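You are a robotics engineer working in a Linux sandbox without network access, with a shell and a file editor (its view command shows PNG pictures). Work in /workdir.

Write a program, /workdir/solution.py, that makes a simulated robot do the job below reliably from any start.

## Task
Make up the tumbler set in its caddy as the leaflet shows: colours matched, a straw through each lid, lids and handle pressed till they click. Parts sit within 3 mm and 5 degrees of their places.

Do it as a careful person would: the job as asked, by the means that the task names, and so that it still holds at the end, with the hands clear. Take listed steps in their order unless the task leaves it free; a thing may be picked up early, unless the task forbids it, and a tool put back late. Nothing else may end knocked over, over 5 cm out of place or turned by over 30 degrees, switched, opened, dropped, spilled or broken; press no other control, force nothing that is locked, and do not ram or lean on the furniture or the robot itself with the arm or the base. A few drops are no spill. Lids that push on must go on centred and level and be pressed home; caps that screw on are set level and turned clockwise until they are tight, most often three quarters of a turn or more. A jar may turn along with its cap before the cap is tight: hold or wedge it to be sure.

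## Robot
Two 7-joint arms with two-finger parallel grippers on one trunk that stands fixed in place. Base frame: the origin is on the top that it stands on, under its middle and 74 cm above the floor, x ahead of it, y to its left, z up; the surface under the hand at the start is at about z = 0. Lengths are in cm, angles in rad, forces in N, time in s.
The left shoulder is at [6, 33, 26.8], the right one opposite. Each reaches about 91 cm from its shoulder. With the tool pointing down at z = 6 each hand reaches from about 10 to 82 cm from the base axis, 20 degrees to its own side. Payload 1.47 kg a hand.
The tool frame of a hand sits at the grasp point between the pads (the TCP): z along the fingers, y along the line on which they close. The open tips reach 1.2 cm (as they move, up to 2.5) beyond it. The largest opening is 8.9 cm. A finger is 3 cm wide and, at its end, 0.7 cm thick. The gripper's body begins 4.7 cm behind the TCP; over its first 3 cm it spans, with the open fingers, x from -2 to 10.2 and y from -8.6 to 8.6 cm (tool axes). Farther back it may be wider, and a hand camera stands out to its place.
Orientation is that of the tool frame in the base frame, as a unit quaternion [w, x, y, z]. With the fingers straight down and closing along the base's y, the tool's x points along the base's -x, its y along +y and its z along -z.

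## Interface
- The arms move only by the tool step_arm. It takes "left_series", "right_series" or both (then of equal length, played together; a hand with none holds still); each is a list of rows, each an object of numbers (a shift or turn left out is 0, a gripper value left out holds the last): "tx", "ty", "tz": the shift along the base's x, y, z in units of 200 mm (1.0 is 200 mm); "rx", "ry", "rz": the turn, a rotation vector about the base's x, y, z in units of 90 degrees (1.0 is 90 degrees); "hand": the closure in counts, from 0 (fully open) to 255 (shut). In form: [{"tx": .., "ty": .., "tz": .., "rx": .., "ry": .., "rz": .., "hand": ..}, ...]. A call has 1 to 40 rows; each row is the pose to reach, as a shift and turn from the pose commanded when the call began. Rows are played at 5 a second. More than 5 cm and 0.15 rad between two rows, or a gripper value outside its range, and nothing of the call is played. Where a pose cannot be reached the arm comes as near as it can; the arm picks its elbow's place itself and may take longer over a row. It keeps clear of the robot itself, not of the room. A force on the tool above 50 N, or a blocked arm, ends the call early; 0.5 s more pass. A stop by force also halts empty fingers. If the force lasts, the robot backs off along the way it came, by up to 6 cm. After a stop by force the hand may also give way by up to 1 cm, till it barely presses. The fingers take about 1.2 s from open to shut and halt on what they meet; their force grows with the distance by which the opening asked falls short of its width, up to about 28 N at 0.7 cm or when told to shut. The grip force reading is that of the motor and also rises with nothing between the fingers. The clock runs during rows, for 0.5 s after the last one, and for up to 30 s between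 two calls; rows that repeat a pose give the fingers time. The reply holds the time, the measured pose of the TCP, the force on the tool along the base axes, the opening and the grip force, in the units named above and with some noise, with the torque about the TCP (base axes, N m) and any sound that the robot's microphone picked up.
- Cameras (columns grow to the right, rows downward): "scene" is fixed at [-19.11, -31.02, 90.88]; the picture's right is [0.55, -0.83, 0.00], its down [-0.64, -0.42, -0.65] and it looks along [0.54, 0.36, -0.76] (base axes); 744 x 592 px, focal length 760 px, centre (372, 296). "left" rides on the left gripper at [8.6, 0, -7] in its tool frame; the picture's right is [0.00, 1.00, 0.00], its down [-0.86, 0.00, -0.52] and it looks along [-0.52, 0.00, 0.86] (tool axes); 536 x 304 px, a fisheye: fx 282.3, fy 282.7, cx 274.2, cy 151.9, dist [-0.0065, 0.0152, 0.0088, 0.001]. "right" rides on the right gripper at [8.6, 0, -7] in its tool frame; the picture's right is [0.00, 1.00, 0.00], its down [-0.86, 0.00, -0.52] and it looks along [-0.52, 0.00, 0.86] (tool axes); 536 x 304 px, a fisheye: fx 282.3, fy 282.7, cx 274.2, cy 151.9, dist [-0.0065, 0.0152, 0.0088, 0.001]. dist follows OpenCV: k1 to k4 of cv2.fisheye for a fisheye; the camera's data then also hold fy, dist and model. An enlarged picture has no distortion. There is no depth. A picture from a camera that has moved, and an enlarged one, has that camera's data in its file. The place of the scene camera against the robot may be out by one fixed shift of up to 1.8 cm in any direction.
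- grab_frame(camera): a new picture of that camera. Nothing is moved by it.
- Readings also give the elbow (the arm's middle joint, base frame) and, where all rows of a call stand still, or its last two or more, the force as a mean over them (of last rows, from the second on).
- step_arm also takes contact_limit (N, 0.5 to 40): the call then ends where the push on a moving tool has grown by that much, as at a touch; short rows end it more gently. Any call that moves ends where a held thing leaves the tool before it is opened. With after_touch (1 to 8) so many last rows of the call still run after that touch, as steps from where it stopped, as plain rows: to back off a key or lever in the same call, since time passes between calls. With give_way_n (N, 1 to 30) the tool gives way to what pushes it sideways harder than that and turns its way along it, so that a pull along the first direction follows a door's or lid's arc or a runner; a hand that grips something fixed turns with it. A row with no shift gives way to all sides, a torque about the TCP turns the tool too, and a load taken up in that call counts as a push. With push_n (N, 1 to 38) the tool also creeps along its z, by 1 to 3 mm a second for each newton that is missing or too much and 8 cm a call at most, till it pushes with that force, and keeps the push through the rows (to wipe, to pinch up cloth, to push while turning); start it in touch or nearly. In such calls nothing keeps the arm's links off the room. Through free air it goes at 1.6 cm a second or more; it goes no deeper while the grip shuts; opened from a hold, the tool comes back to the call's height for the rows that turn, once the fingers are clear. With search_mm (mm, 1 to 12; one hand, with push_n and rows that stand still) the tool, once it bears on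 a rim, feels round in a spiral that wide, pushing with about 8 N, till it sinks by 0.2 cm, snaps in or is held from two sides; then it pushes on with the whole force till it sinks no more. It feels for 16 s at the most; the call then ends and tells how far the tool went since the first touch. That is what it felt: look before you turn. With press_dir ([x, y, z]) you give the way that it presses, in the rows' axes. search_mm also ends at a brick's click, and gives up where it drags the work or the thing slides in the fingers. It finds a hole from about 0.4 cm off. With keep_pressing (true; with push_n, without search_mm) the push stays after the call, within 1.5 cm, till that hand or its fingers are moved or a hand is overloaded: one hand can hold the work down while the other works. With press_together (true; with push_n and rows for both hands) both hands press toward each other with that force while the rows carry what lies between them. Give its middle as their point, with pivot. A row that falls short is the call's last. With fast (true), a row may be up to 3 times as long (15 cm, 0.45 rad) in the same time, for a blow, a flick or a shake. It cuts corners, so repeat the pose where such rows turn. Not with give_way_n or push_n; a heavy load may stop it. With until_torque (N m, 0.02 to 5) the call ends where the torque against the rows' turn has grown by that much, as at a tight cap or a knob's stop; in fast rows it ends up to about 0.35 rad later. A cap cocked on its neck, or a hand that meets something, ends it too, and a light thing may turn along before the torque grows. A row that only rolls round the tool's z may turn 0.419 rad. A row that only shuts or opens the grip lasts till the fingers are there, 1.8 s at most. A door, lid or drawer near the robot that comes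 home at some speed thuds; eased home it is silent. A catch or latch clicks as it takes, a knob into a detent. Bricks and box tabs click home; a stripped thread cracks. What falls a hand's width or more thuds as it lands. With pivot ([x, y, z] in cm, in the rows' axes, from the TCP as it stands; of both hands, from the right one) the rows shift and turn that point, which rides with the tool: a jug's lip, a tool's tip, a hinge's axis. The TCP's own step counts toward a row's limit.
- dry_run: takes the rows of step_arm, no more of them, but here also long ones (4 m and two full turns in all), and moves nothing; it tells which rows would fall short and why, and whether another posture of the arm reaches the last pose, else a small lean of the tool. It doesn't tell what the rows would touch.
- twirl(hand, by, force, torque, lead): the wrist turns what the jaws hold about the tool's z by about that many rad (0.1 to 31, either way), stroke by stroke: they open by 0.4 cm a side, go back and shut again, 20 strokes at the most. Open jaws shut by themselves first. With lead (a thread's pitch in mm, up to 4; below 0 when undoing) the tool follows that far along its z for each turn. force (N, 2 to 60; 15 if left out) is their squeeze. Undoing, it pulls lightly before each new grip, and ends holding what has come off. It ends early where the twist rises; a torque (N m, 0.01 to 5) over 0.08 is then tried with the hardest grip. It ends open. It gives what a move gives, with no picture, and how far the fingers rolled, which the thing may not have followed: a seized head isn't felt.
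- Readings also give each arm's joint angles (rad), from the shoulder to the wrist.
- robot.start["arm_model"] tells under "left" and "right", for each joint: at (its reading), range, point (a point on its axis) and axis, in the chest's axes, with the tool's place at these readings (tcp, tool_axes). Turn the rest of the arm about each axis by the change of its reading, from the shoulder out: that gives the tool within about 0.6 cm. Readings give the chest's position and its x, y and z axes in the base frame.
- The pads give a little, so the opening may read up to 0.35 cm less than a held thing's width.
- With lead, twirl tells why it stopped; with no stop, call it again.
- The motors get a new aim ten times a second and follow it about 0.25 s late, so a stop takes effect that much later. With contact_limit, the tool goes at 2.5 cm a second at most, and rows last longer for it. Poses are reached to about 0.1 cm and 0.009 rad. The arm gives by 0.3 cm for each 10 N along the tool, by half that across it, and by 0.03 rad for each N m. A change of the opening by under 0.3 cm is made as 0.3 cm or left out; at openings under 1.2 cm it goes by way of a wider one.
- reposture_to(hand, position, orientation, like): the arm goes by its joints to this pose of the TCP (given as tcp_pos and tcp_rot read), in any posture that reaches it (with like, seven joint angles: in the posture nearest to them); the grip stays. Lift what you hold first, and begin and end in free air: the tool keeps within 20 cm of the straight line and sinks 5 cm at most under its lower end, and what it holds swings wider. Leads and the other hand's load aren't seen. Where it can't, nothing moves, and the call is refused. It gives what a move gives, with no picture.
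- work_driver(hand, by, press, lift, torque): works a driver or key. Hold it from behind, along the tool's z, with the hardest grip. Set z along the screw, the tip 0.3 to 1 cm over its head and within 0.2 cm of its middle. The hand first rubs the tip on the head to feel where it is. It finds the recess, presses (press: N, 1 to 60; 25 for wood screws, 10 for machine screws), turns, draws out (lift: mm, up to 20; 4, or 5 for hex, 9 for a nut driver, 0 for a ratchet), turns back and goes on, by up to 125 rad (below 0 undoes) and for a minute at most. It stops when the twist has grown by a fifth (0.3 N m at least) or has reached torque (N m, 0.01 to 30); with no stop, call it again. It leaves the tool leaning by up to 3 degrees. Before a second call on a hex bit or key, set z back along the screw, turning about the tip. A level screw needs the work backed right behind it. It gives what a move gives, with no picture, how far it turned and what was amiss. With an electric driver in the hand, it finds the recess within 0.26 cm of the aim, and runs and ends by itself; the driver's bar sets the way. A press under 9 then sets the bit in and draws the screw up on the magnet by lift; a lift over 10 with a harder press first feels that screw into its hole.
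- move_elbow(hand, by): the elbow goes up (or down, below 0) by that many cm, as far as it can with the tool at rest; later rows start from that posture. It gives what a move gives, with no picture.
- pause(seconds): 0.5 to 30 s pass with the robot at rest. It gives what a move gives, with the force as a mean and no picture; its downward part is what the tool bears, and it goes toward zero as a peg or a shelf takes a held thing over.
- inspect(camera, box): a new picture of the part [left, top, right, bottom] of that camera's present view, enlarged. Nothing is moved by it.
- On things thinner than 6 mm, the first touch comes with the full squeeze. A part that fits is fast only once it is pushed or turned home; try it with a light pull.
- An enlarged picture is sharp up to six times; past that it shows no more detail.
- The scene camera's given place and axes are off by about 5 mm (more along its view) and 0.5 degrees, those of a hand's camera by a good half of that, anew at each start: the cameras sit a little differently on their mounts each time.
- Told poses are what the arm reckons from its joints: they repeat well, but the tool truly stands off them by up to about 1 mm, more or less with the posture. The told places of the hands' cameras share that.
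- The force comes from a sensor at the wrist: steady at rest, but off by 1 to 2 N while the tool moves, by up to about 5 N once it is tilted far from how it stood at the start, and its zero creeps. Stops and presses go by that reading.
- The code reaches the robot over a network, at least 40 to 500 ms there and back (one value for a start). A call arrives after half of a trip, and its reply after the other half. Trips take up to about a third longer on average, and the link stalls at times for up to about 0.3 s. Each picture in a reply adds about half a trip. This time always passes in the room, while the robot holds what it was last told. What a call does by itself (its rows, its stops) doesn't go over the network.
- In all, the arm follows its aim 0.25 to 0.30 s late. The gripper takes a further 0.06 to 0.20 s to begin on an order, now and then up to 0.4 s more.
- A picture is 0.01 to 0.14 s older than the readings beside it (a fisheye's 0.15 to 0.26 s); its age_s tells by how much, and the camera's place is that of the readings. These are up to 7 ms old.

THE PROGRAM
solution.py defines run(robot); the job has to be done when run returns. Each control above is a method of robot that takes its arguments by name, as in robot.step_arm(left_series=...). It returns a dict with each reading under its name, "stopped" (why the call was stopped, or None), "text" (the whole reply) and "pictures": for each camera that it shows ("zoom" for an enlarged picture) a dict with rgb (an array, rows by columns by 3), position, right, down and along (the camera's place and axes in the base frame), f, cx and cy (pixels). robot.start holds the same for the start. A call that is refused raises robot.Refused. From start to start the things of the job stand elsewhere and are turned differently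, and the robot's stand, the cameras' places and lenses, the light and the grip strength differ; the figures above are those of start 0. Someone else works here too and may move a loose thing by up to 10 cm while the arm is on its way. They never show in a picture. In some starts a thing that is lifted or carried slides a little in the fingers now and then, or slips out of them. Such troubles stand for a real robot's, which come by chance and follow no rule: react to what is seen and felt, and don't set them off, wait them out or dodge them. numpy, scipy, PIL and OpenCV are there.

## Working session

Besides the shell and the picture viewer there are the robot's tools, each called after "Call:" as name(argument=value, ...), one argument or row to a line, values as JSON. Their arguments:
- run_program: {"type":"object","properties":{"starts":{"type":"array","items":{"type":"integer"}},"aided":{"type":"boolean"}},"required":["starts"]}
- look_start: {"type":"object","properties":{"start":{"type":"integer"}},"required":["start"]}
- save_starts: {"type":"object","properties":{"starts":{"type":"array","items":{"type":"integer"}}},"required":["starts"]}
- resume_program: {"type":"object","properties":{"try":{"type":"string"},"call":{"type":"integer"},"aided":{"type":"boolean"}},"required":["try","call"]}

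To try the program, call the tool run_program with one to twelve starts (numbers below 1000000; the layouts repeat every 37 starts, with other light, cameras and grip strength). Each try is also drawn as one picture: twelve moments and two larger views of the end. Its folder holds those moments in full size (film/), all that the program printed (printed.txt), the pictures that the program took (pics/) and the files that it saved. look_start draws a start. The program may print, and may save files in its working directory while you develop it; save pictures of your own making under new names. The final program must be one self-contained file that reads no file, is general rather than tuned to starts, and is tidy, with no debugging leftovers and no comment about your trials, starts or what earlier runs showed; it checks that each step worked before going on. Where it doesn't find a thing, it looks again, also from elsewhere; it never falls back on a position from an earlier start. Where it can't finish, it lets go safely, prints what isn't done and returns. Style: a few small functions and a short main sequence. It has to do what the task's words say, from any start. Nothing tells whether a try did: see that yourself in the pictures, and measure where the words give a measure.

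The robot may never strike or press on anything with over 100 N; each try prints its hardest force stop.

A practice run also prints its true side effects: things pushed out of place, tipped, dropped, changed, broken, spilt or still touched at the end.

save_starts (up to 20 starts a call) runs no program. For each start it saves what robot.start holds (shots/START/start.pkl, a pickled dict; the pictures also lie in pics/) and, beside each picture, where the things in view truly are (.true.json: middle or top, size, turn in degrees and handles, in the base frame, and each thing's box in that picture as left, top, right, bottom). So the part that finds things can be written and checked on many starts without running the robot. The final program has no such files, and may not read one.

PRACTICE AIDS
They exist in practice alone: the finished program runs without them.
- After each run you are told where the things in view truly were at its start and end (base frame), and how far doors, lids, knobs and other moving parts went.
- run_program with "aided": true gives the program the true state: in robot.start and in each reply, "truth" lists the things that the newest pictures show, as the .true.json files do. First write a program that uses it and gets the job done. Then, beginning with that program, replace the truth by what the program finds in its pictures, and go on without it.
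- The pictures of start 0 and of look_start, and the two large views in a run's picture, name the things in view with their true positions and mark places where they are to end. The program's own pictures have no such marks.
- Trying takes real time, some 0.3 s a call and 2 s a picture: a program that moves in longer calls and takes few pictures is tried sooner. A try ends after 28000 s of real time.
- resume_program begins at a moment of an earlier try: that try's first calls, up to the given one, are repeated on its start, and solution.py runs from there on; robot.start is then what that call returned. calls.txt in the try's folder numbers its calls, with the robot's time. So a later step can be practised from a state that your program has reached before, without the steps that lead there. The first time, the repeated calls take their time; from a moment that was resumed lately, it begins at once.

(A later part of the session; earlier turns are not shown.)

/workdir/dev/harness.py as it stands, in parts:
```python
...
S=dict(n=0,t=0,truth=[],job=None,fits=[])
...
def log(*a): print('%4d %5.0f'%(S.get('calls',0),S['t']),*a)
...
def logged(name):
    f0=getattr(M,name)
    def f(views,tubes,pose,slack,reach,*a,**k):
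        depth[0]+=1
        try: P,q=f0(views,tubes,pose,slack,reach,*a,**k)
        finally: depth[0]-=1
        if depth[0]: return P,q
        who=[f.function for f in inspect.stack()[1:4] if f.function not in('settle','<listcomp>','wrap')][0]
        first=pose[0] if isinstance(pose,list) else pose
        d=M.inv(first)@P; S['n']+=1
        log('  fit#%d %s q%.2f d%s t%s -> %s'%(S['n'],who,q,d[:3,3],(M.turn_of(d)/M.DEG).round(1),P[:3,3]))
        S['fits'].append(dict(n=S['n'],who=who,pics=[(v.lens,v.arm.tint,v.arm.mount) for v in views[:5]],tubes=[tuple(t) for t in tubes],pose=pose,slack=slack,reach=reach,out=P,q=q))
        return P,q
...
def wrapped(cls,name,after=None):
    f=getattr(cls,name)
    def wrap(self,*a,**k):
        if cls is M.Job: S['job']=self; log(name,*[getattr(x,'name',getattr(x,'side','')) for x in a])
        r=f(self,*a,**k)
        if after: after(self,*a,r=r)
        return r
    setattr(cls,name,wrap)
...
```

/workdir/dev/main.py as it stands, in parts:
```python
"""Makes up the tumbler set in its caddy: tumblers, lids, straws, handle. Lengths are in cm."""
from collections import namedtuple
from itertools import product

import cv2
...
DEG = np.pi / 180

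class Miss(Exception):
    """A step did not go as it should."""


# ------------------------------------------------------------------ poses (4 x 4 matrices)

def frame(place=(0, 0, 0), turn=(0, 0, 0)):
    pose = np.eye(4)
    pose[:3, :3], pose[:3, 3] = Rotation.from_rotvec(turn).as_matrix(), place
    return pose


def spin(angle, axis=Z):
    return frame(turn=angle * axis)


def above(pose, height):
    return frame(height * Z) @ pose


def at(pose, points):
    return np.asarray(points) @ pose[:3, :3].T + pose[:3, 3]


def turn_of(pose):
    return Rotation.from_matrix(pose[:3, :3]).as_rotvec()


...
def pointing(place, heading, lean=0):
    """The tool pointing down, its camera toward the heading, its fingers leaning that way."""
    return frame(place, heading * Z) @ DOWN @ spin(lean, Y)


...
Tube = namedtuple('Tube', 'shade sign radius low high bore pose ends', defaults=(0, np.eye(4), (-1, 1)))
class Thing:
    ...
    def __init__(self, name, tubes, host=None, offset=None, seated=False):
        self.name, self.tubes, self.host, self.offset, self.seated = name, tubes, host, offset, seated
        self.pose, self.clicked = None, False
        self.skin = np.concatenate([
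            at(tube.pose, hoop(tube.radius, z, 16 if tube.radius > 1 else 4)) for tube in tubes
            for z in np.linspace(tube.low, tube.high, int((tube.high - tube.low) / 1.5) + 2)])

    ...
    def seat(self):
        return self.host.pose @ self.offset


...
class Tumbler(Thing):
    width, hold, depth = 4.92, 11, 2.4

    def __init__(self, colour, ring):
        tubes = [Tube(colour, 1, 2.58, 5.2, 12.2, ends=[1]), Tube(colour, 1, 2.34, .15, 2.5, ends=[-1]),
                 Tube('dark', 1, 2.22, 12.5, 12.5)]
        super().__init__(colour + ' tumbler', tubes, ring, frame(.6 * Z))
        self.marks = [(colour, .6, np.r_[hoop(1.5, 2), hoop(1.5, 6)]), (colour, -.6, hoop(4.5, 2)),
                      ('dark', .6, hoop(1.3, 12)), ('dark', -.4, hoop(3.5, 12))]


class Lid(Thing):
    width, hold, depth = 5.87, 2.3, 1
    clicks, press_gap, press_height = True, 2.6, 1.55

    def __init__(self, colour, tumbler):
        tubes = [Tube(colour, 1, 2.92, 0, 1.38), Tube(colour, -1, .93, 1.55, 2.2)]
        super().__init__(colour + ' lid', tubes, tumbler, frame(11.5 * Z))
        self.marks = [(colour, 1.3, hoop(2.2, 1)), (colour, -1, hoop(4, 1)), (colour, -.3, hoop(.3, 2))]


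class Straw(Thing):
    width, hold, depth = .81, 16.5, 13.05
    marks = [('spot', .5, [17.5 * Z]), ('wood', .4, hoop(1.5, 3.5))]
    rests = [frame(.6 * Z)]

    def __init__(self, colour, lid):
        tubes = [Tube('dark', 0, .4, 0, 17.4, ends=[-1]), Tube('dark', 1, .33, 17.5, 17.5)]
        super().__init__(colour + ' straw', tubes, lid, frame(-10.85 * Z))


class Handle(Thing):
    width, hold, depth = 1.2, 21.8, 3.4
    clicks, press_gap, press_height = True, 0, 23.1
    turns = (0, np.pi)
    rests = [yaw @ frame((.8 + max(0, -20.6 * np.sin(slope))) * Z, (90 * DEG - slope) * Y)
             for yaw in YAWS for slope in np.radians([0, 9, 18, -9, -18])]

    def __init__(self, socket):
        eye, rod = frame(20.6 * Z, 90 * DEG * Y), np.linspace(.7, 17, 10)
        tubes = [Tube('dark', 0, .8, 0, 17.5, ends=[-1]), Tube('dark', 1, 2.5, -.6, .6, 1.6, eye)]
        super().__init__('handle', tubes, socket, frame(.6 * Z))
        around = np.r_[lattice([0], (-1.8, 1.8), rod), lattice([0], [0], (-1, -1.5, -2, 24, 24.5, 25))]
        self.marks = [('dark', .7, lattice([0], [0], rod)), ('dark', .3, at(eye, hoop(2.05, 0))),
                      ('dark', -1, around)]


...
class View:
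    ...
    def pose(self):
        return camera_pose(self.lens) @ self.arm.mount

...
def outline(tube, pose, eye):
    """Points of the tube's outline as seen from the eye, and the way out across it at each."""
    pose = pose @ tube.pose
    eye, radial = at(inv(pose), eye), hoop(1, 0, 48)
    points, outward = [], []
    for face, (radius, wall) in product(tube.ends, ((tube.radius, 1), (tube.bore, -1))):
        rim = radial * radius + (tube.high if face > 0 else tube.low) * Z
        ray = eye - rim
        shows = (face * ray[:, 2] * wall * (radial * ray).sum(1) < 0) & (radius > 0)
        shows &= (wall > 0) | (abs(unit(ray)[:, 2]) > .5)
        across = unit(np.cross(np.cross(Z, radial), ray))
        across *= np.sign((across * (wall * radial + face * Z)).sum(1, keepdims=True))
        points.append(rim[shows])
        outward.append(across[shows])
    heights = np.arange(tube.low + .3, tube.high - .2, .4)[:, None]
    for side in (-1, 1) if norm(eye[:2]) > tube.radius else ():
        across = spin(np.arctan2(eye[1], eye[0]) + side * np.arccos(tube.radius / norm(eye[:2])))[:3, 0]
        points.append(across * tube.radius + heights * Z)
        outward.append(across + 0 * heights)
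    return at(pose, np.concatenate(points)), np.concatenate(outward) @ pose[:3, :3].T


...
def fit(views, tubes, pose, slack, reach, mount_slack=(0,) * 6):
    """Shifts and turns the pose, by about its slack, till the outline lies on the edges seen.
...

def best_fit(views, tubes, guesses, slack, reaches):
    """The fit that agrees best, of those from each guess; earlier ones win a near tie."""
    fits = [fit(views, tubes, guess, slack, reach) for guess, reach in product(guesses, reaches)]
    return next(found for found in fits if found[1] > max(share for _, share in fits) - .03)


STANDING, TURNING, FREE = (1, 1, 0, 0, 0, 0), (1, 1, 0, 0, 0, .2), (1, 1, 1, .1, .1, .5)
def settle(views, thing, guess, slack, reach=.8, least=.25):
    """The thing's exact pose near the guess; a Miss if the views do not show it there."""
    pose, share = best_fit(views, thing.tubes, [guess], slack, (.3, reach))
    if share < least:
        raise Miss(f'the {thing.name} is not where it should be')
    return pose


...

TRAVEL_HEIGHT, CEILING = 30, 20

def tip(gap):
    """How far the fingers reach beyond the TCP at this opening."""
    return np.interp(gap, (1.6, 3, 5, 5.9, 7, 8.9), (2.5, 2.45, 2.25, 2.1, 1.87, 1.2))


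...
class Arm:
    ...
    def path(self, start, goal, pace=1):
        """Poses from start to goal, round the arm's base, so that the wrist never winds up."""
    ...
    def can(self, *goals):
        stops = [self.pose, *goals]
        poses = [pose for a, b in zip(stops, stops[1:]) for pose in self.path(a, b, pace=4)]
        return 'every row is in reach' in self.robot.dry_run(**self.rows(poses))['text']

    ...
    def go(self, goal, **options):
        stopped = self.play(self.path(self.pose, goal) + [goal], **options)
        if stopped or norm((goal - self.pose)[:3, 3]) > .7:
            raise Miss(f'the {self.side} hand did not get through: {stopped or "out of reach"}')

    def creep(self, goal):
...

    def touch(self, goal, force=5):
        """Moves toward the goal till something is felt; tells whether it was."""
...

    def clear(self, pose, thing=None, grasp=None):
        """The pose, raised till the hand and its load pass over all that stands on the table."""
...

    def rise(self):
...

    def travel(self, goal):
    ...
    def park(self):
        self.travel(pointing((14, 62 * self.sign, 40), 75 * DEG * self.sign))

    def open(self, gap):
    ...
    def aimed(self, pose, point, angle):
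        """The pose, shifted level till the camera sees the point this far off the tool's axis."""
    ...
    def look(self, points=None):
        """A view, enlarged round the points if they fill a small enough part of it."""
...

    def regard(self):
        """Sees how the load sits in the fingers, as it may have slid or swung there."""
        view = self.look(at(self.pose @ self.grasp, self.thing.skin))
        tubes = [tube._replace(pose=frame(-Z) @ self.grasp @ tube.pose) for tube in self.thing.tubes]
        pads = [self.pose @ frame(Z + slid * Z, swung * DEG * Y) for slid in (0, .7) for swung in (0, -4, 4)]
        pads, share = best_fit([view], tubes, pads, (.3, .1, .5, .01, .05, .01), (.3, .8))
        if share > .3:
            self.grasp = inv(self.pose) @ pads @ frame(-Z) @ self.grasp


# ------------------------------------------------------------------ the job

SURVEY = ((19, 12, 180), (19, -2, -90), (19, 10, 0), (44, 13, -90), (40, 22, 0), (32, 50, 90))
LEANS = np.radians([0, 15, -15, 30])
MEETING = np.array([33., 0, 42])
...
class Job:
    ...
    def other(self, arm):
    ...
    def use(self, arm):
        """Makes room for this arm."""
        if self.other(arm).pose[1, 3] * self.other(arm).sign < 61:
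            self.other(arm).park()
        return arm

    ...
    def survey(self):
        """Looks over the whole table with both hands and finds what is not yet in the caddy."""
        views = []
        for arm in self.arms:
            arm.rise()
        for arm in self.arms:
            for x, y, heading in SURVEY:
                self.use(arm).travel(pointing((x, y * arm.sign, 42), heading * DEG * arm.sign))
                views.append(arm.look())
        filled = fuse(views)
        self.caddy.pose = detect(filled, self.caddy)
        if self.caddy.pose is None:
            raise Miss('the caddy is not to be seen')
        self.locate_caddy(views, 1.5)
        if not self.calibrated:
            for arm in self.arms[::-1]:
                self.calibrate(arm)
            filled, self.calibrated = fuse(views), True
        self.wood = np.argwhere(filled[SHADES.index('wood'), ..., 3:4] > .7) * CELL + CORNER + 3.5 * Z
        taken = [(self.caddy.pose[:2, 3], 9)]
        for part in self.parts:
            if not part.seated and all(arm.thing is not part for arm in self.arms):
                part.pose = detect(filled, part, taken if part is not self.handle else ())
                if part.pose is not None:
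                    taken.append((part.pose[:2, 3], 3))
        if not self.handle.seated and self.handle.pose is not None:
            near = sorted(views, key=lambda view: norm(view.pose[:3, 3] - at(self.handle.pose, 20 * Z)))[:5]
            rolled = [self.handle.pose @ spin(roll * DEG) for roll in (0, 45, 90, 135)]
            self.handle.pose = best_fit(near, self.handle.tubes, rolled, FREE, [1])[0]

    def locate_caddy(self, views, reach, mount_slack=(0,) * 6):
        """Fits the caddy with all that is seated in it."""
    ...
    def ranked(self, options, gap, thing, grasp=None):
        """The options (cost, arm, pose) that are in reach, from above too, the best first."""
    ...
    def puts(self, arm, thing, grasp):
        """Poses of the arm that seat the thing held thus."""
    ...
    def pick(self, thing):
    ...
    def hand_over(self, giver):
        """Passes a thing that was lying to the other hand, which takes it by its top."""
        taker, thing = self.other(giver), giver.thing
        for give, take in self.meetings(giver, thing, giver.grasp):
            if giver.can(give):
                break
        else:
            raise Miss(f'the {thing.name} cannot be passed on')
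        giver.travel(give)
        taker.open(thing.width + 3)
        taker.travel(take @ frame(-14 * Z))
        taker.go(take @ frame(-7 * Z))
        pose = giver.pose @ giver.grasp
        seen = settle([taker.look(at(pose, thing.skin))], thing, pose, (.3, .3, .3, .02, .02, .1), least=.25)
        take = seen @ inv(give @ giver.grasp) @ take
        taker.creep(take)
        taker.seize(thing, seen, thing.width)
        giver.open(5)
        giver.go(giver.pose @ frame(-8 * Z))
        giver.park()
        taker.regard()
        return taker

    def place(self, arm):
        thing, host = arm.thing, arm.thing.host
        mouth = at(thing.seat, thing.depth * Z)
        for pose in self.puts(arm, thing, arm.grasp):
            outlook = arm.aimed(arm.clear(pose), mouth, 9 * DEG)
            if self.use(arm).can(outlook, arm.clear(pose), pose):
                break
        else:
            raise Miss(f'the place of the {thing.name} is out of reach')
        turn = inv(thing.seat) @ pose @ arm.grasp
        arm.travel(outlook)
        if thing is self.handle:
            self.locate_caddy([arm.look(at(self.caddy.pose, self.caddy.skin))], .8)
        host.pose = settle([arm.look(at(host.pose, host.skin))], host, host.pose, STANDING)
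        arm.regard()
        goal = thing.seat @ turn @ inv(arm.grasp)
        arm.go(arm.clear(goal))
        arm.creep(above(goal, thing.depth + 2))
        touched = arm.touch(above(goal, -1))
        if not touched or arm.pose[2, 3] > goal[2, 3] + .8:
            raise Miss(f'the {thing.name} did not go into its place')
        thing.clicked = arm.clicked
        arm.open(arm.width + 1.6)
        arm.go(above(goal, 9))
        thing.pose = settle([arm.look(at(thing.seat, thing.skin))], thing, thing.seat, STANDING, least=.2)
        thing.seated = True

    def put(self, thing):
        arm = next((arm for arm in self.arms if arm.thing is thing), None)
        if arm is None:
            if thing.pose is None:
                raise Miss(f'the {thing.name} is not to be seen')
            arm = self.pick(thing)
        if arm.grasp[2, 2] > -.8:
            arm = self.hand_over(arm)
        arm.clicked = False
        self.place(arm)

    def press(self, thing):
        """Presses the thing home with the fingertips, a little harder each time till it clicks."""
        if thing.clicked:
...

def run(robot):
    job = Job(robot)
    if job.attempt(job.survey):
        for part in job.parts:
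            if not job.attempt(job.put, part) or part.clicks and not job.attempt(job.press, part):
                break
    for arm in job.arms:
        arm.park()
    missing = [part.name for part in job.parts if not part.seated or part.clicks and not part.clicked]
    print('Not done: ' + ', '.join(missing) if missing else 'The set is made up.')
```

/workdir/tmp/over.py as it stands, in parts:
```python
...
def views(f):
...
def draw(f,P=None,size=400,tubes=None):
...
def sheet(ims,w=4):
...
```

View /workdir/tmp/a.png

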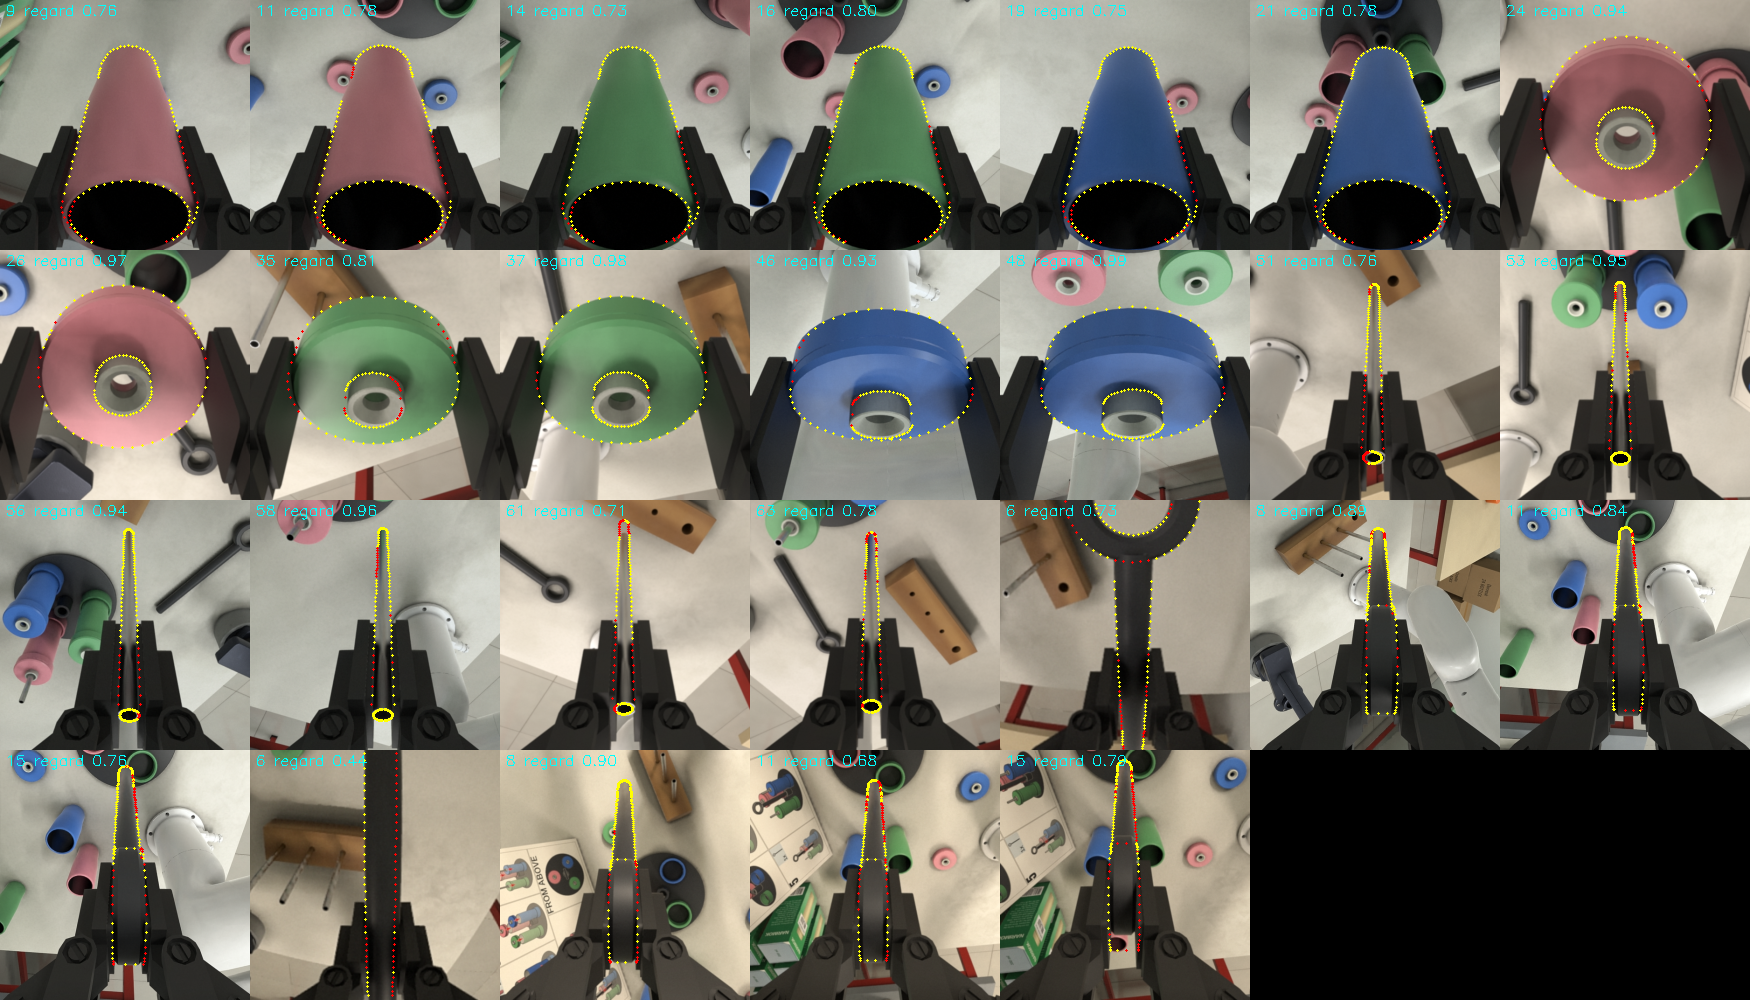

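```bash
cd /workdir && python - <<'E'
s=open('dev/main.py').read()
def rep(a,b):
    global s
    assert s.count(a)==1,(s.count(a),a)
    s=s.replace(a,b)
rep("""    heights = np.arange(tube.low + .3, tube.high - .2, .4)[:, None]
    for side in (-1, 1) if norm(eye[:2]) > tube.radius else ():
""","""    length = tube.high - tube.low
    heights = np.linspace(tube.low + .3, tube.high - .3, max(int(length / .4), 8))[:, None]
    for side in (-1, 1) if length > 1 and norm(eye[:2]) > tube.radius else ():
""")
rep('''def best_fit(views, tubes, guesses, slack, reaches):
    """The fit that agrees best, of those from each guess; earlier ones win a near tie."""
    fits = [fit(views, tubes, guess, slack, reach) for guess, reach in product(guesses, reaches)]
    return next(found for found in fits if found[1] > max(share for _, share in fits) - .03)
''','''def best_fit(views, tubes, guesses, slack):
    """The fit that agrees best, of those from each guess (handicap, pose, reach)."""
    fits = [fit(views, tubes, pose, slack, reach) for _, pose, reach in guesses]
    return fits[np.argmax([share - guess[0] for guess, (_, share) in zip(guesses, fits)])]
''')
rep("best_fit(views, thing.tubes, [guess], slack, (.3, reach))","best_fit(views, thing.tubes, [(0, guess, .3), (.03, guess, reach)], slack)")
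rep("""            rolled = [self.handle.pose @ spin(roll * DEG) for roll in (0, 45, 90, 135)]
            self.handle.pose = best_fit(near, self.handle.tubes, rolled, FREE, [1])[0]
""","""            rolled = [(0, self.handle.pose @ spin(roll * DEG), 1) for roll in (0, 45, 90, 135)]
            self.handle.pose = best_fit(near, self.handle.tubes, rolled, FREE)[0]
""")
a=s.index("    def regard(self):"); b=s.index("# ------------------------------------------------------------------ the job")
s=s[:a]+'''    def regard(self):
        """Sees how the load hangs in the fingers, as it may have slid or swung there."""
        load = self.pose @ self.grasp
        pads = pointing(at(self.pose, Z), np.arctan2(self.pose[0, 1], -self.pose[1, 1]))
        tubes = [tube._replace(pose=inv(pads) @ load @ tube.pose) for tube in self.thing.tubes]
        guesses = [(.02 * abs(slid) + .05 * abs(swung), pads @ frame(slid * Z, swung * DEG * Y), .35)
                   for slid in (0, -.5, .5, 1, 1.5) for swung in (0, -1.5, 1.5, -3, 3, -5, 5)]
        view = self.look(at(load, self.thing.skin))
        seen, share = best_fit([view], tubes, guesses, (.1, .05, .5, .004, .015, .004))
        if share > .3:
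            self.grasp = inv(self.pose) @ seen @ inv(pads) @ load


'''+s[b:]
open('dev/main.py','w').write(s)
E
cat > tmp/t5.py <<'E'
import sys,pickle,numpy as np,time
sys.path.insert(0,'/workdir/tmp'); from over import *
from main import *
np.set_printoptions(precision=2,suppress=True,linewidth=170)
ims=[]
for r in ['011_start13','012_start0','012_start1']:
    for f in pickle.load(open('runs/%s/fits.pkl'%r,'rb')):
        if f['who']!='regard': continue
        tubes=[Tube(*t) for t in f['tubes']]
        tubes=[t._replace(sign=0) if t.radius==.8 else t for t in tubes]
        P0=f['pose'][0] if isinstance(f['pose'],list) else f['pose']
        V=views(f); t0=time.time()
        G=[(.02 * abs(slid) + .05 * abs(swung), P0 @ frame(slid * Z, swung * DEG * Y), .35)
                   for slid in (0, -.5, .5, 1, 1.5) for swung in (0, -1.5, 1.5, -3, 3, -5, 5)]
        sl=(.1, .05, .5, .004, .015, .004)
        fits=[fit(V,tubes,g,sl,re) for _,g,re in G]
        P,q=best_fit(V,tubes,G,sl)
        d=inv(P0)@P
        print(r,f['n'],tubes[0].radius,'q%.2f'%q,d[:3,3],turn_of(d)/DEG,'first %.2f'%fits[0][1], sorted({(round(x[1],2),round((inv(P0)@x[0])[2,3],1),round(turn_of(inv(P0)@x[0])[1]/DEG)) for x in fits},reverse=True)[:4].__repr__().replace('np.float64',''))
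        f['q']=q; ims+=draw(f,P,250,[tuple(t) for t in tubes])
sheet(ims,7)
E
python tmp/t5.py; python - <<'E'
import json
print(open('/workdir/shots/1/pics/000_scene.true.json').read()[:1500])
E
```

```text
011_start13 9 2.58 q0.75 [-0.02 -0.05 -0.02] [ 0.05 -0.04  0.  ] first 0.75 [((0.75), (-0.0), 0), ((0.74), (0.0), 0), ((0.74), (-0.1), 0), ((0.73), (0.0), 0)]
011_start13 11 2.58 q0.73 [ 0.02 -0.03  0.04] [0.01 0.19 0.  ] first 0.73 [((0.74), (0.0), 0), ((0.73), (0.0), 0), ((0.7), (0.0), 0), ((0.69), (0.1), 0)]
011_start13 14 2.58 q0.70 [-0.01 -0.05 -0.08] [ 0.06 -0.11  0.  ] first 0.70 [((0.72), (-0.1), -1), ((0.7), (-0.1), 0), ((0.69), (-0.1), 0), ((0.68), (-0.0), 0)]
011_start13 16 2.58 q0.78 [-0.02 -0.04  0.02] [0.04 0.05 0.  ] first 0.77 [((0.78), (0.0), 0), ((0.77), (-0.0), 0), ((0.76), (-0.0), 0), ((0.76), (-0.0), -1)]
011_start13 19 2.58 q0.69 [ 0.   -0.04 -0.02] [ 0.03 -0.02 -0.  ] first 0.67 [((0.75), (-0.1), 0), ((0.73), (-0.0), 0), ((0.71), (-0.0), 0), ((0.69), (-0.0), 0)]
011_start13 21 2.58 q0.79 [-0.03 -0.03 -0.09] [ 0.01 -0.16 -0.  ] first 0.78 [((0.79), (-0.1), 0), ((0.78), (-0.1), 0), ((0.77), (-0.1), 0), ((0.76), (-0.0), 0)]
011_start13 24 2.92 q0.90 [ 0.04  0.03 -0.08] [-0.01 -0.03 -0.01] first 0.89 [((0.9), (-0.1), 0), ((0.89), (-0.1), 0), ((0.88), (-0.0), 0), ((0.87), (-0.1), 1)]
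011_start13 26 2.92 q0.98 [0.06 0.05 0.03] [-0.01 -0.02 -0.01] first 0.97 [((0.98), (0.0), 1), ((0.98), (0.0), 0), ((0.97), (0.1), 0), ((0.97), (-0.0), 1)]
011_start13 35 2.92 q0.83 [-0.01  0.06 -0.  ] [-0.01 -0.11 -0.  ] first 0.80 [((0.84), (0.0), -1), ((0.83), (-0.0), 0), ((0.82), (-0.0), -1), ((0.8), (-0.0), 0)]
011_start13 37 2.92 q0.98 [-0.02  0.02 -0.04] [-0.    0.01 -0.  ] first 0.98 [((0.98), (-0.0), 0), ((0.98), (-0.0), -1), ((0.98), (-0.1), 0), ((0.97), (-0.0), 1)]
011_start13 46 2.92 q0.93 [ 0.   -0.04  0.02] [ 0.01 -0.24 -0.01] first 0.93 [((0.94), (0.1), -2), ((0.94), (0.0), 0), ((0.94), (0.0), -2), ((0.93), (0.1), -2)]
011_start13 48 2.92 q0.99 [-0.   -0.02 -0.02] [ 0.   -0.02 -0.  ] first 0.99 [((0.99), (-0.0), 1), ((0.99), (-0.0), 0), ((0.98), (-0.0), 1), ((0.98), (-0.1), 1)]
011_start13 51 0.4 q0.74 [-0.02  0.05  0.04] [-0.03 -0.57  0.  ] first 0.74 [((0.74), (0.1), -1), ((0.74), (0.0), -1), ((0.73), (0.0), -1), ((0.64), (-1.0), 1)]
011_start13 53 0.4 q0.93 [-0.02  0.01 -0.14] [-0.01 -0.28  0.  ] first 0.93 [((0.93), (-0.1), 0), ((0.93), (-0.2), 0), ((0.93), (-0.2), -1), ((0.8), (-0.0), 5)]
011_start13 56 0.4 q0.92 [-0.02 -0.07  0.01] [ 0.16 -0.28 -0.  ] first 0.92 [((0.92), (0.0), 0), ((0.91), (-0.0), 0), ((0.91), (-0.0), -1), ((0.9), (-0.0), -1)]
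011_start13 58 0.4 q0.95 [-0.01 -0.01 -0.01] [-0.03  0.19  0.  ] first 0.95 [((0.96), (-0.0), 0), ((0.95), (-0.0), 0), ((0.82), (-0.1), -1), ((0.8), (0.1), 6)]
011_start13 61 0.4 q0.72 [-0.01  0.05 -0.09] [-0.05 -0.16  0.  ] first 0.72 [((0.73), (-0.1), 4), ((0.72), (0.1), 4), ((0.72), (-0.1), 0), ((0.71), (-0.0), 4)]
011_start13 63 0.4 q0.82 [-0.02  0.03 -0.01] [-0.03 -0.43 -0.  ] first 0.82 [((0.82), (-0.0), 0), ((0.81), (-0.0), 0), ((0.78), (0.1), 6), ((0.78), (0.1), 5)]
012_start0 6 0.8 q0.64 [ 0.04 -0.03  0.11] [ 0.02  0.06 -0.03] first 0.64 [((0.7), (0.1), 1), ((0.69), (0.6), 3), ((0.69), (0.5), 2), ((0.69), (0.4), 3)]
012_start0 8 0.8 q0.78 [-0.01  0.12 -0.02] [-0.62 -0.24 -0.  ] first 0.73 [((0.78), (-0.0), 0), ((0.75), (0.0), 0), ((0.73), (0.0), 0), ((0.69), (-0.0), -1)]
012_start0 11 0.8 q0.80 [-0.02 -0.   -0.09] [ 0.01  0.11 -0.  ] first 0.80 [((0.8), (-0.0), 0), ((0.8), (-0.1), 0), ((0.79), (-0.1), 0), ((0.64), (-0.1), -5)]
012_start0 15 0.8 q0.65 [-0.    0.01 -0.03] [ 0.04  0.33 -0.  ] first 0.65 [((0.79), (0.1), 5), ((0.79), (0.0), 4), ((0.78), (-0.0), 4), ((0.78), (-0.1), 4)]
012_start1 6 0.8 q0.42 [-0.    0.03  1.19] [-0.01 -0.04  0.04] first 0.32 [((0.46), (1.7), 5), ((0.46), (1.7), 3), ((0.44), (1.7), 1), ((0.44), (1.6), -2)]
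012_start1 8 0.8 q0.88 [-0.02 -0.   -0.01] [-0.01  0.12  0.  ] first 0.88 [((0.89), (-0.0), 0), ((0.88), (-0.0), 0), ((0.69), (0.9), -1), ((0.69), (0.6), 0)]
012_start1 11 0.8 q0.73 [-0.02 -0.    0.06] [0.01 0.03 0.  ] first 0.73 [((0.73), (0.1), 0), ((0.7), (0.1), 0), ((0.63), (0.1), 0), ((0.62), (0.1), 1)]
012_start1 15 0.8 q0.67 [-0.    0.01  1.23] [-0.01  0.28 -0.  ] first 0.49 [((0.83), (1.2), 5), ((0.81), (1.2), 5), ((0.67), (1.3), 0), ((0.67), (1.2), 0)]
{"time_s": 0.0, "things": [{"name": "tumbler caddy", "centre": [34.5, 8.1, 2.0], "size": [19.2, 19.2, 4.0], "yaw": -99.0, "tilt": 0, "foot_top_z": [0.0, 4.0], "box": [298, 196, 415, 305]}, {"name": "straw tumbler", "centre": [32.8, 27.7, 6.3], "size": [5.0, 5.0, 12.5], "yaw": -180.0, "tilt": 0, "foot_top_z": [0.0, 12.5], "box": [222, 148, 267, 213]}, {"name": "steel straw", "centre": [26.2, -11.6, 9.4], "size": [0.8, 0.8, 17.5], "yaw": -85.0, "tilt": 0, "foot_top_z": [0.6, 18.1], "box": [436, 316, 452, 349]}, {"name": "straw tumbler", "centre": [42.4, 48.9, 6.3], "size": [5.0, 5.0, 12.5], "yaw": 159.0, "tilt": 0, "foot_top_z": [0.0, 12.5], "box": [150, 44, 199, 115]}, {"name": "steel straw", "centre": [26.7, -16.6, 9.4], "size": [0.8, 0.8, 17.5], "yaw": -85.0, "tilt": 0, "foot_top_z": [0.6, 18.1], "box": [467, 332, 488, 363]}, {"name": "straw tumbler", "centre": [42.3, 28.5, 6.3], "size": [5.0, 5.0, 12.5], "yaw": 102.0, "tilt": 0, "foot_top_z": [0.0, 12.5], "box": [254, 101, 294, 169]}, {"name": "steel straw", "centre": [27.1, -21.6, 9.4], "size": [0.8, 0.8, 17.5], "yaw": -85.0, "tilt": 0, "foot_top_z": [0.6, 18.1], "box": [498, 349, 524, 378]}, {"name": "straw lid", "centre": [42.2, -9.3, 1.1], "size": [5.9, 5.9, 2.2], "yaw": -10.0, "tilt": 0, "foot_top_z": [0.0, 2.2], "box": [454, 245, 492, 282]}, {"name": "straw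 lid", "centre": [21.2, 36.5, 1.1], "size": [5.9, 5.9, 2.2], "yaw": 26.0, "tilt": 0, "foot_top_z": [0.0, 2.2], "box": [149, 210, 187, 246]}, {"name": "straw lid", "
```

```bash
cd /workdir && python - <<'E'
s=open('dev/main.py').read()
def rep(a,b):
    global s
    assert s.count(a)==1,(s.count(a),a)
    s=s.replace(a,b)
rep('''class Miss(Exception):
    """A step did not go as it should."""
''','''class Miss(Exception):
    """A step did not go as it should."""


class Misfit(Miss):
    """A part did not go into its seat, though the seat is where it should be."""
''')
rep("self.pose, self.clicked = None, False","self.pose, self.offered, self.clicked = None, False, False")
rep("TRAVEL_HEIGHT, CEILING = 30, 20","TRAVEL_HEIGHT, CEILING = 30, 21")
rep('''        self.travel(pointing((14, 62 * self.sign, 40), 75 * DEG * self.sign))
''','''        """Goes aside; with a load it stays over the table."""
        place = np.array((28, 40, 40) if self.thing else (14, 62, 40)) * (1, self.sign, 1)
        if norm((self.pose[:3, 3] - place)[:2]) > 2:
            self.travel(pointing(place, 75 * DEG * self.sign * (not self.thing)))
''')
rep('''        if self.other(arm).pose[1, 3] * self.other(arm).sign < 61:
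            self.other(arm).park()
''','''        self.other(arm).park()
''')
rep('''        arm.rise()
        arm.regard()
        return arm
''','''        arm.rise()
        return arm
''')
rep('''        giver.park()
        taker.regard()
''','''        giver.park()
''')
rep('''        seen = settle([taker.look(at(pose, thing.skin))], thing, pose, (.3, .3, .3, .02, .02, .1), least=.25)
''','''        guesses = [(0, pose @ spin(roll * DEG), reach) for roll in (0, -12, 12) for reach in (.4, 1)]
        seen = best_fit([taker.look(at(pose, thing.skin))], thing.tubes, guesses, (.3, .3, .3, .02, .02, .1))[0]
''')
a=s.index("    def place(self, arm):")
s=s[:a]+'''    def place(self, arm):
        thing, host = arm.thing, arm.thing.host
        mouth = at(thing.seat, thing.depth * Z)
        for pose in self.puts(arm, thing, arm.grasp):
            outlook = arm.aimed(arm.clear(pose), mouth, 9 * DEG)
            if self.use(arm).can(outlook, arm.clear(pose), pose):
                break
        else:
            raise Miss(f'the place of the {thing.name} is out of reach')
        turn = inv(thing.seat) @ pose @ arm.grasp
        arm.travel(outlook)
        if thing is self.handle:
            self.locate_caddy([arm.look(at(self.caddy.pose, self.caddy.skin))], .8)
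        host.pose = settle([arm.look(at(host.pose, host.skin))], host, host.pose, STANDING)
        arm.regard()
        goal, thing.offered, arm.clicked = thing.seat @ turn @ inv(arm.grasp), True, False
        arm.go(arm.clear(goal))
        arm.creep(above(goal, thing.depth + 3))
        if not arm.touch(above(goal, -1)):
            raise Miss(f'the place of the {thing.name} is not where it should be')
        if arm.pose[2, 3] > goal[2, 3] + max(.8, min(thing.depth - .8, 2)) and not arm.clicked:
            raise Misfit(f'the {thing.name} did not go into its place')
        thing.clicked = arm.clicked
        arm.open(arm.width + 1.6)
        arm.go(above(goal, 9))
        self.confirm(arm, thing)

    def confirm(self, arm, thing):
        """Makes sure that the thing is in its seat."""
        thing.pose = settle([arm.look(at(thing.seat, thing.skin))], thing, thing.seat, STANDING, least=.2)
        thing.seated = True

    def visit(self, thing, gap):
        """Brings a hand over the thing's seat; returns its arm, and its pose with the fingertips on the thing."""
        top = at(thing.seat, (thing.top + tip(gap)) * Z)
        yaw = np.arctan2(thing.seat[1, 0], thing.seat[0, 0])
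        options = [(0, arm, pointing(top, yaw + turn)) for arm in self.arms for turn in thing.turns]
        for arm, pose in self.ranked(options, gap, thing):
            if self.use(arm).can(arm.clear(above(pose, 9)), pose):
                arm.travel(above(pose, 9))
                arm.open(gap + 3)
                return arm, pose
        raise Miss(f'the {thing.name} is out of reach')

    def put(self, thing):
        arm = next((arm for arm in self.arms if arm.thing is thing), None)
        if arm is None and thing.offered:
            thing.offered = False
            with suppress(Miss):
                return self.confirm(self.visit(thing, thing.width)[0], thing)
        if arm is None:
            if thing.pose is None:
                raise Miss(f'the {thing.name} is not to be seen')
            arm = self.pick(thing)
        if arm.grasp[2, 2] > -.8:
            arm = self.hand_over(arm)
        self.place(arm)

    def press(self, thing):
        """Presses the thing home with the fingertips, a little harder each time till it clicks."""
        if thing.clicked:
            return
        arm, pose = self.visit(thing, thing.press_gap)
        self.confirm(arm, thing)
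        pose = frame((thing.pose - thing.seat)[:3, 3]) @ pose
        arm.open(thing.press_gap)
        arm.creep(above(pose, 2))
        arm.clicked, unloaded = False, arm.force[2]
        if not arm.touch(above(pose, -.8)):
            raise Miss(f'the {thing.name} is not where it should be')
        spot = arm.pose
        for _ in range(16):
            if arm.clicked or arm.force[2] - unloaded > 42:
                break
            arm.play([above(spot, arm.pose[2, 3] - spot[2, 3] - .22)])
        thing.clicked = arm.clicked
        arm.play([above(spot, 3)])
        if not thing.clicked:
            raise Misfit(f'the {thing.name} did not click')

    def attempt(self, step, *things, tries=4):
        """Does a step; after a miss it backs off, looks over the table and tries again."""
        lost = False
        for again in range(tries):
            try:
                if lost:
                    self.survey()
                step(*things)
                return True
            except (Miss, self.arms[0].robot.Refused) as miss:
                print('Trouble:', miss)
                lost = bool(things) and (again % 2 or not isinstance(miss, Misfit))
                for arm in self.arms:
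                    if not arm.thing:
                        arm.open(min(arm.gap + 2, 8.9))
        return False


def run(robot):
    job = Job(robot)
    if job.attempt(job.survey):
        for part in job.parts:
            if not job.attempt(job.put, part) or part.clicks and not job.attempt(job.press, part):
                break
    for arm in job.arms:
        with suppress(Miss, robot.Refused):
            arm.park()
    missing = [part.name for part in job.parts if not part.seated or part.clicks and not part.clicked]
    print('Not done: ' + ', '.join(missing) if missing else 'The set is made up.')
'''
rep("from collections import namedtuple\n","from collections import namedtuple\nfrom contextlib import suppress\n")
rep("width, hold, depth = 4.92, 11, 2.4","width, top, hold, depth = 4.92, 12.5, 11, 2.4")
rep("""width, hold, depth = 5.87, 2.3, 1
    clicks, press_gap, press_height = True, 2.6, 1.55""","""width, top, hold, depth = 5.87, 1.55, 2.3, 1
    clicks, press_gap = True, 2.6""")
rep("width, hold, depth = .81, 16.5, 13.05","width, top, hold, depth = .81, 17.5, 16.5, 13.05")
rep("""width, hold, depth = 1.2, 21.8, 3.4
    clicks, press_gap, press_height = True, 0, 23.1""","""width, top, hold, depth = 1.2, 23.1, 21.8, 3.4
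    clicks, press_gap = True, 0""")
open('dev/main.py','w').write(s)

h=open('dev/harness.py').read()
h=h.replace("def f(views,tubes,pose,slack,reach,*a,**k):","def f(views,tubes,pose,slack,*a,**k):").replace("f0(views,tubes,pose,slack,reach,*a,**k)","f0(views,tubes,pose,slack,*a,**k)").replace("first=pose[0] if","first=pose[0][1] if").replace("reach=reach,","")
h=h.replace("if f.function not in('settle','<listcomp>','wrap')","if f.function not in('settle','<listcomp>','wrap')")
h=h.replace("""def run(robot):""","""def held(arm,*a,r=None):
    th=arm.thing; mid=M.at(arm.pose@arm.grasp,(1.1 if 'lid' in th.name else th.top/2)*M.Z)
    c=[t for t in S['truth'] if M.norm(np.array(t['centre'])-mid)<3]
    if c: t=min(c,key=lambda t:M.norm(np.array(t['centre'])-mid)); log('    held',th.name,'truth-est',np.array(t['centre'])-mid,'tilt',t['tilt'],'est',np.degrees(np.arccos((arm.pose@arm.grasp)[2,2])).round(1))
wrapped(M.Arm,'regard',held)
play0=M.Arm.play
def play(arm,poses,**k):
    try: return play0(arm,poses,**k)
    except M.Miss: log('    slip at',arm.pose[:3,3]); raise
    finally:
        if arm.clicked and not S.get('c'): log('    click at',arm.pose[:3,3],'F',arm.force)
        S['c']=arm.clicked
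M.Arm.play=play
def run(robot):""")
open('dev/harness.py','w').write(h)
E
python -c "
import sys; sys.path.insert(0,'dev'); import harness"
```

```text
(no output)
```

Call:
run_program(
  starts=[0,1,2],
  aided=true,
)

```text
start 0: the program ran to its end; ended at 219 s after 109 calls; force stops 0; side effects: none; picture: runs/013_start0/film.png
truly, at the start (base frame, cm): tumbler caddy middle [18.9, 14.2, 2.0], turned -85.0 degrees; straw tumbler middle [42.3, 51.8, 6.3], turned 105.0 degrees; steel straw middle [23.0, -12.5, 9.4], turned -67.0 degrees; straw tumbler middle [24.8, 39.6, 6.3], turned -164.0 degrees; steel straw middle [24.9, -17.1, 9.4], turned -67.0 degrees; straw tumbler middle [28.3, 30.7, 6.3], turned -179.0 degrees; steel straw middle [26.8, -21.7, 9.4], turned -67.0 degrees; straw lid middle [35.9, 2.7, 1.1], turned 173.0 degrees; straw lid middle [50.9, 39.4, 1.1], turned -123.0 degrees; straw lid middle [36.7, 21.3, 1.1], turned 57.0 degrees; caddy handle middle [39.2, -22.0, 0.8], turned -176.0 degrees; tumbler leaflet middle [61.4, 10.7, 13.3], turned -96.0 degrees; straw block middle [25.8, -19.4, 2.3], turned -67.0 degrees; tumbler box middle [60.9, 42.3, 9.5], turned -90.0 degrees
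truly, at the end (base frame, cm): tumbler caddy middle [18.2, 15.1, 2.0], turned -84.0 degrees; straw tumbler middle [42.3, 51.8, 6.3], turned 105.0 degrees; steel straw middle [23.0, -12.5, 9.4], turned -67.0 degrees; straw tumbler middle [24.8, 39.6, 6.3], turned -164.0 degrees; steel straw middle [24.9, -17.1, 9.4], turned -67.0 degrees; straw tumbler middle [28.3, 30.7, 6.3], turned -179.0 degrees; steel straw middle [26.8, -21.7, 9.4], turned -67.0 degrees; straw lid middle [35.9, 2.7, 1.1], turned 173.0 degrees; straw lid middle [50.9, 39.4, 1.1], turned -123.0 degrees; straw lid middle [36.7, 21.3, 1.1], turned 57.0 degrees; caddy handle middle [18.2, 15.1, 12.2], turned 96.0 degrees
/workdir/dev/harness.py:68: RuntimeWarning: invalid value encountered in arccos
  if c: t=min(c,key=lambda t:M.norm(np.array(t['centre'])-mid)); log('    held',th.name,'truth-est',np.array(t['centre'])-mid,'tilt',t['tilt'],'est',np.degrees(np.arccos((arm.pose@arm.grasp)[2,2])).round(1))
Not done: pink tumbler, green tumbler, blue tumbler, pink lid, green lid, blue lid, pink straw, green straw, blue straw
real 181 s

start 1: the program ran to its end; ended at 236 s after 105 calls; force stops 0; side effects: none; picture: runs/013_start1/film.png
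truly, at the start (base frame, cm): tumbler caddy middle [34.5, 8.1, 2.0], turned -99.0 degrees; straw tumbler middle [32.8, 27.7, 6.3], turned -180.0 degrees; steel straw middle [26.2, -11.6, 9.4], turned -85.0 degrees; straw tumbler middle [42.4, 48.9, 6.3], turned 159.0 degrees; steel straw middle [26.7, -16.6, 9.4], turned -85.0 degrees; straw tumbler middle [42.3, 28.5, 6.3], turned 102.0 degrees; steel straw middle [27.1, -21.6, 9.4], turned -85.0 degrees; straw lid middle [42.2, -9.3, 1.1], turned -10.0 degrees; straw lid middle [21.2, 36.5, 1.1], turned 26.0 degrees; straw lid middle [15.0, 18.5, 1.1], turned 83.0 degrees; caddy handle middle [33.8, -26.3, 4.3], turned 149.0 degrees; straw block middle [26.9, -19.1, 2.3], turned -85.0 degrees; tumbler leaflet middle [60.4, 10.8, 13.3], turned -85.0 degrees
truly, at the end (base frame, cm): tumbler caddy middle [33.8, 8.4, 2.0], turned -98.0 degrees; straw tumbler middle [32.8, 27.7, 6.3], turned -180.0 degrees; steel straw middle [26.2, -11.6, 9.4], turned -85.0 degrees; straw tumbler middle [42.4, 48.9, 6.3], turned 159.0 degrees; steel straw middle [26.7, -16.6, 9.4], turned -85.0 degrees; straw tumbler middle [42.3, 28.5, 6.3], turned 102.0 degrees; steel straw middle [27.1, -21.6, 9.4], turned -85.0 degrees; straw lid middle [42.2, -9.3, 1.1], turned -10.0 degrees; straw lid middle [21.2, 36.5, 1.1], turned 26.0 degrees; straw lid middle [15.0, 18.5, 1.1], turned 83.0 degrees; caddy handle middle [33.8, 8.4, 12.2], turned 82.0 degrees
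/workdir/dev/harness.py:68: RuntimeWarning: invalid value encountered in arccos
  if c: t=min(c,key=lambda t:M.norm(np.array(t['centre'])-mid)); log('    held',th.name,'truth-est',np.array(t['centre'])-mid,'tilt',t['tilt'],'est',np.degrees(np.arccos((arm.pose@arm.grasp)[2,2])).round(1))
Not done: pink tumbler, green tumbler, blue tumbler, pink lid, green lid, blue lid, pink straw, green straw, blue straw
real 180 s

start 2: the program ran to its end; ended at 221 s after 111 calls; force stops 0; side effects: none; picture: runs/013_start2/film.png
truly, at the start (base frame, cm): tumbler caddy middle [18.0, 3.0, 2.0], turned 87.0 degrees; straw tumbler middle [25.4, 27.9, 6.3], turned 45.0 degrees; steel straw middle [34.5, -18.1, 9.4], turned -95.0 degrees; straw tumbler middle [35.2, 31.8, 6.3], turned 115.0 degrees; steel straw middle [34.0, -23.1, 9.4], turned -95.0 degrees; straw tumbler middle [10.5, 23.1, 6.3], turned 72.0 degrees; steel straw middle [33.6, -28.1, 9.4], turned -95.0 degrees; straw lid middle [24.0, -32.6, 1.1], turned 83.0 degrees; straw lid middle [21.2, 39.1, 1.1], turned -70.0 degrees; straw lid middle [45.7, 5.9, 1.1], turned 103.0 degrees; caddy handle middle [37.5, -36.4, 0.8], turned -27.0 degrees; straw block middle [33.8, -25.6, 2.3], turned -95.0 degrees; tumbler leaflet middle [61.7, -11.4, 13.3], turned -89.0 degrees; tumbler box middle [60.9, 32.3, 9.5], turned -90.0 degrees
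truly, at the end (base frame, cm): tumbler caddy middle [17.6, 3.9, 2.0], turned 87.0 degrees; straw tumbler middle [25.4, 27.9, 6.3], turned 45.0 degrees; steel straw middle [34.5, -18.1, 9.4], turned -95.0 degrees; straw tumbler middle [35.2, 31.8, 6.3], turned 115.0 degrees; steel straw middle [34.0, -23.1, 9.4], turned -95.0 degrees; straw tumbler middle [10.5, 23.1, 6.3], turned 72.0 degrees; steel straw middle [33.6, -28.1, 9.4], turned -95.0 degrees; straw lid middle [24.0, -32.6, 1.1], turned 83.0 degrees; straw lid middle [21.2, 39.1, 1.1], turned -70.0 degrees; straw lid middle [45.7, 5.9, 1.1], turned 103.0 degrees; caddy handle middle [17.6, 3.9, 12.2], turned 87.0 degrees
Not done: pink tumbler, green tumbler, blue tumbler, pink lid, green lid, blue lid, pink straw, green straw, blue straw
real 179 s
```

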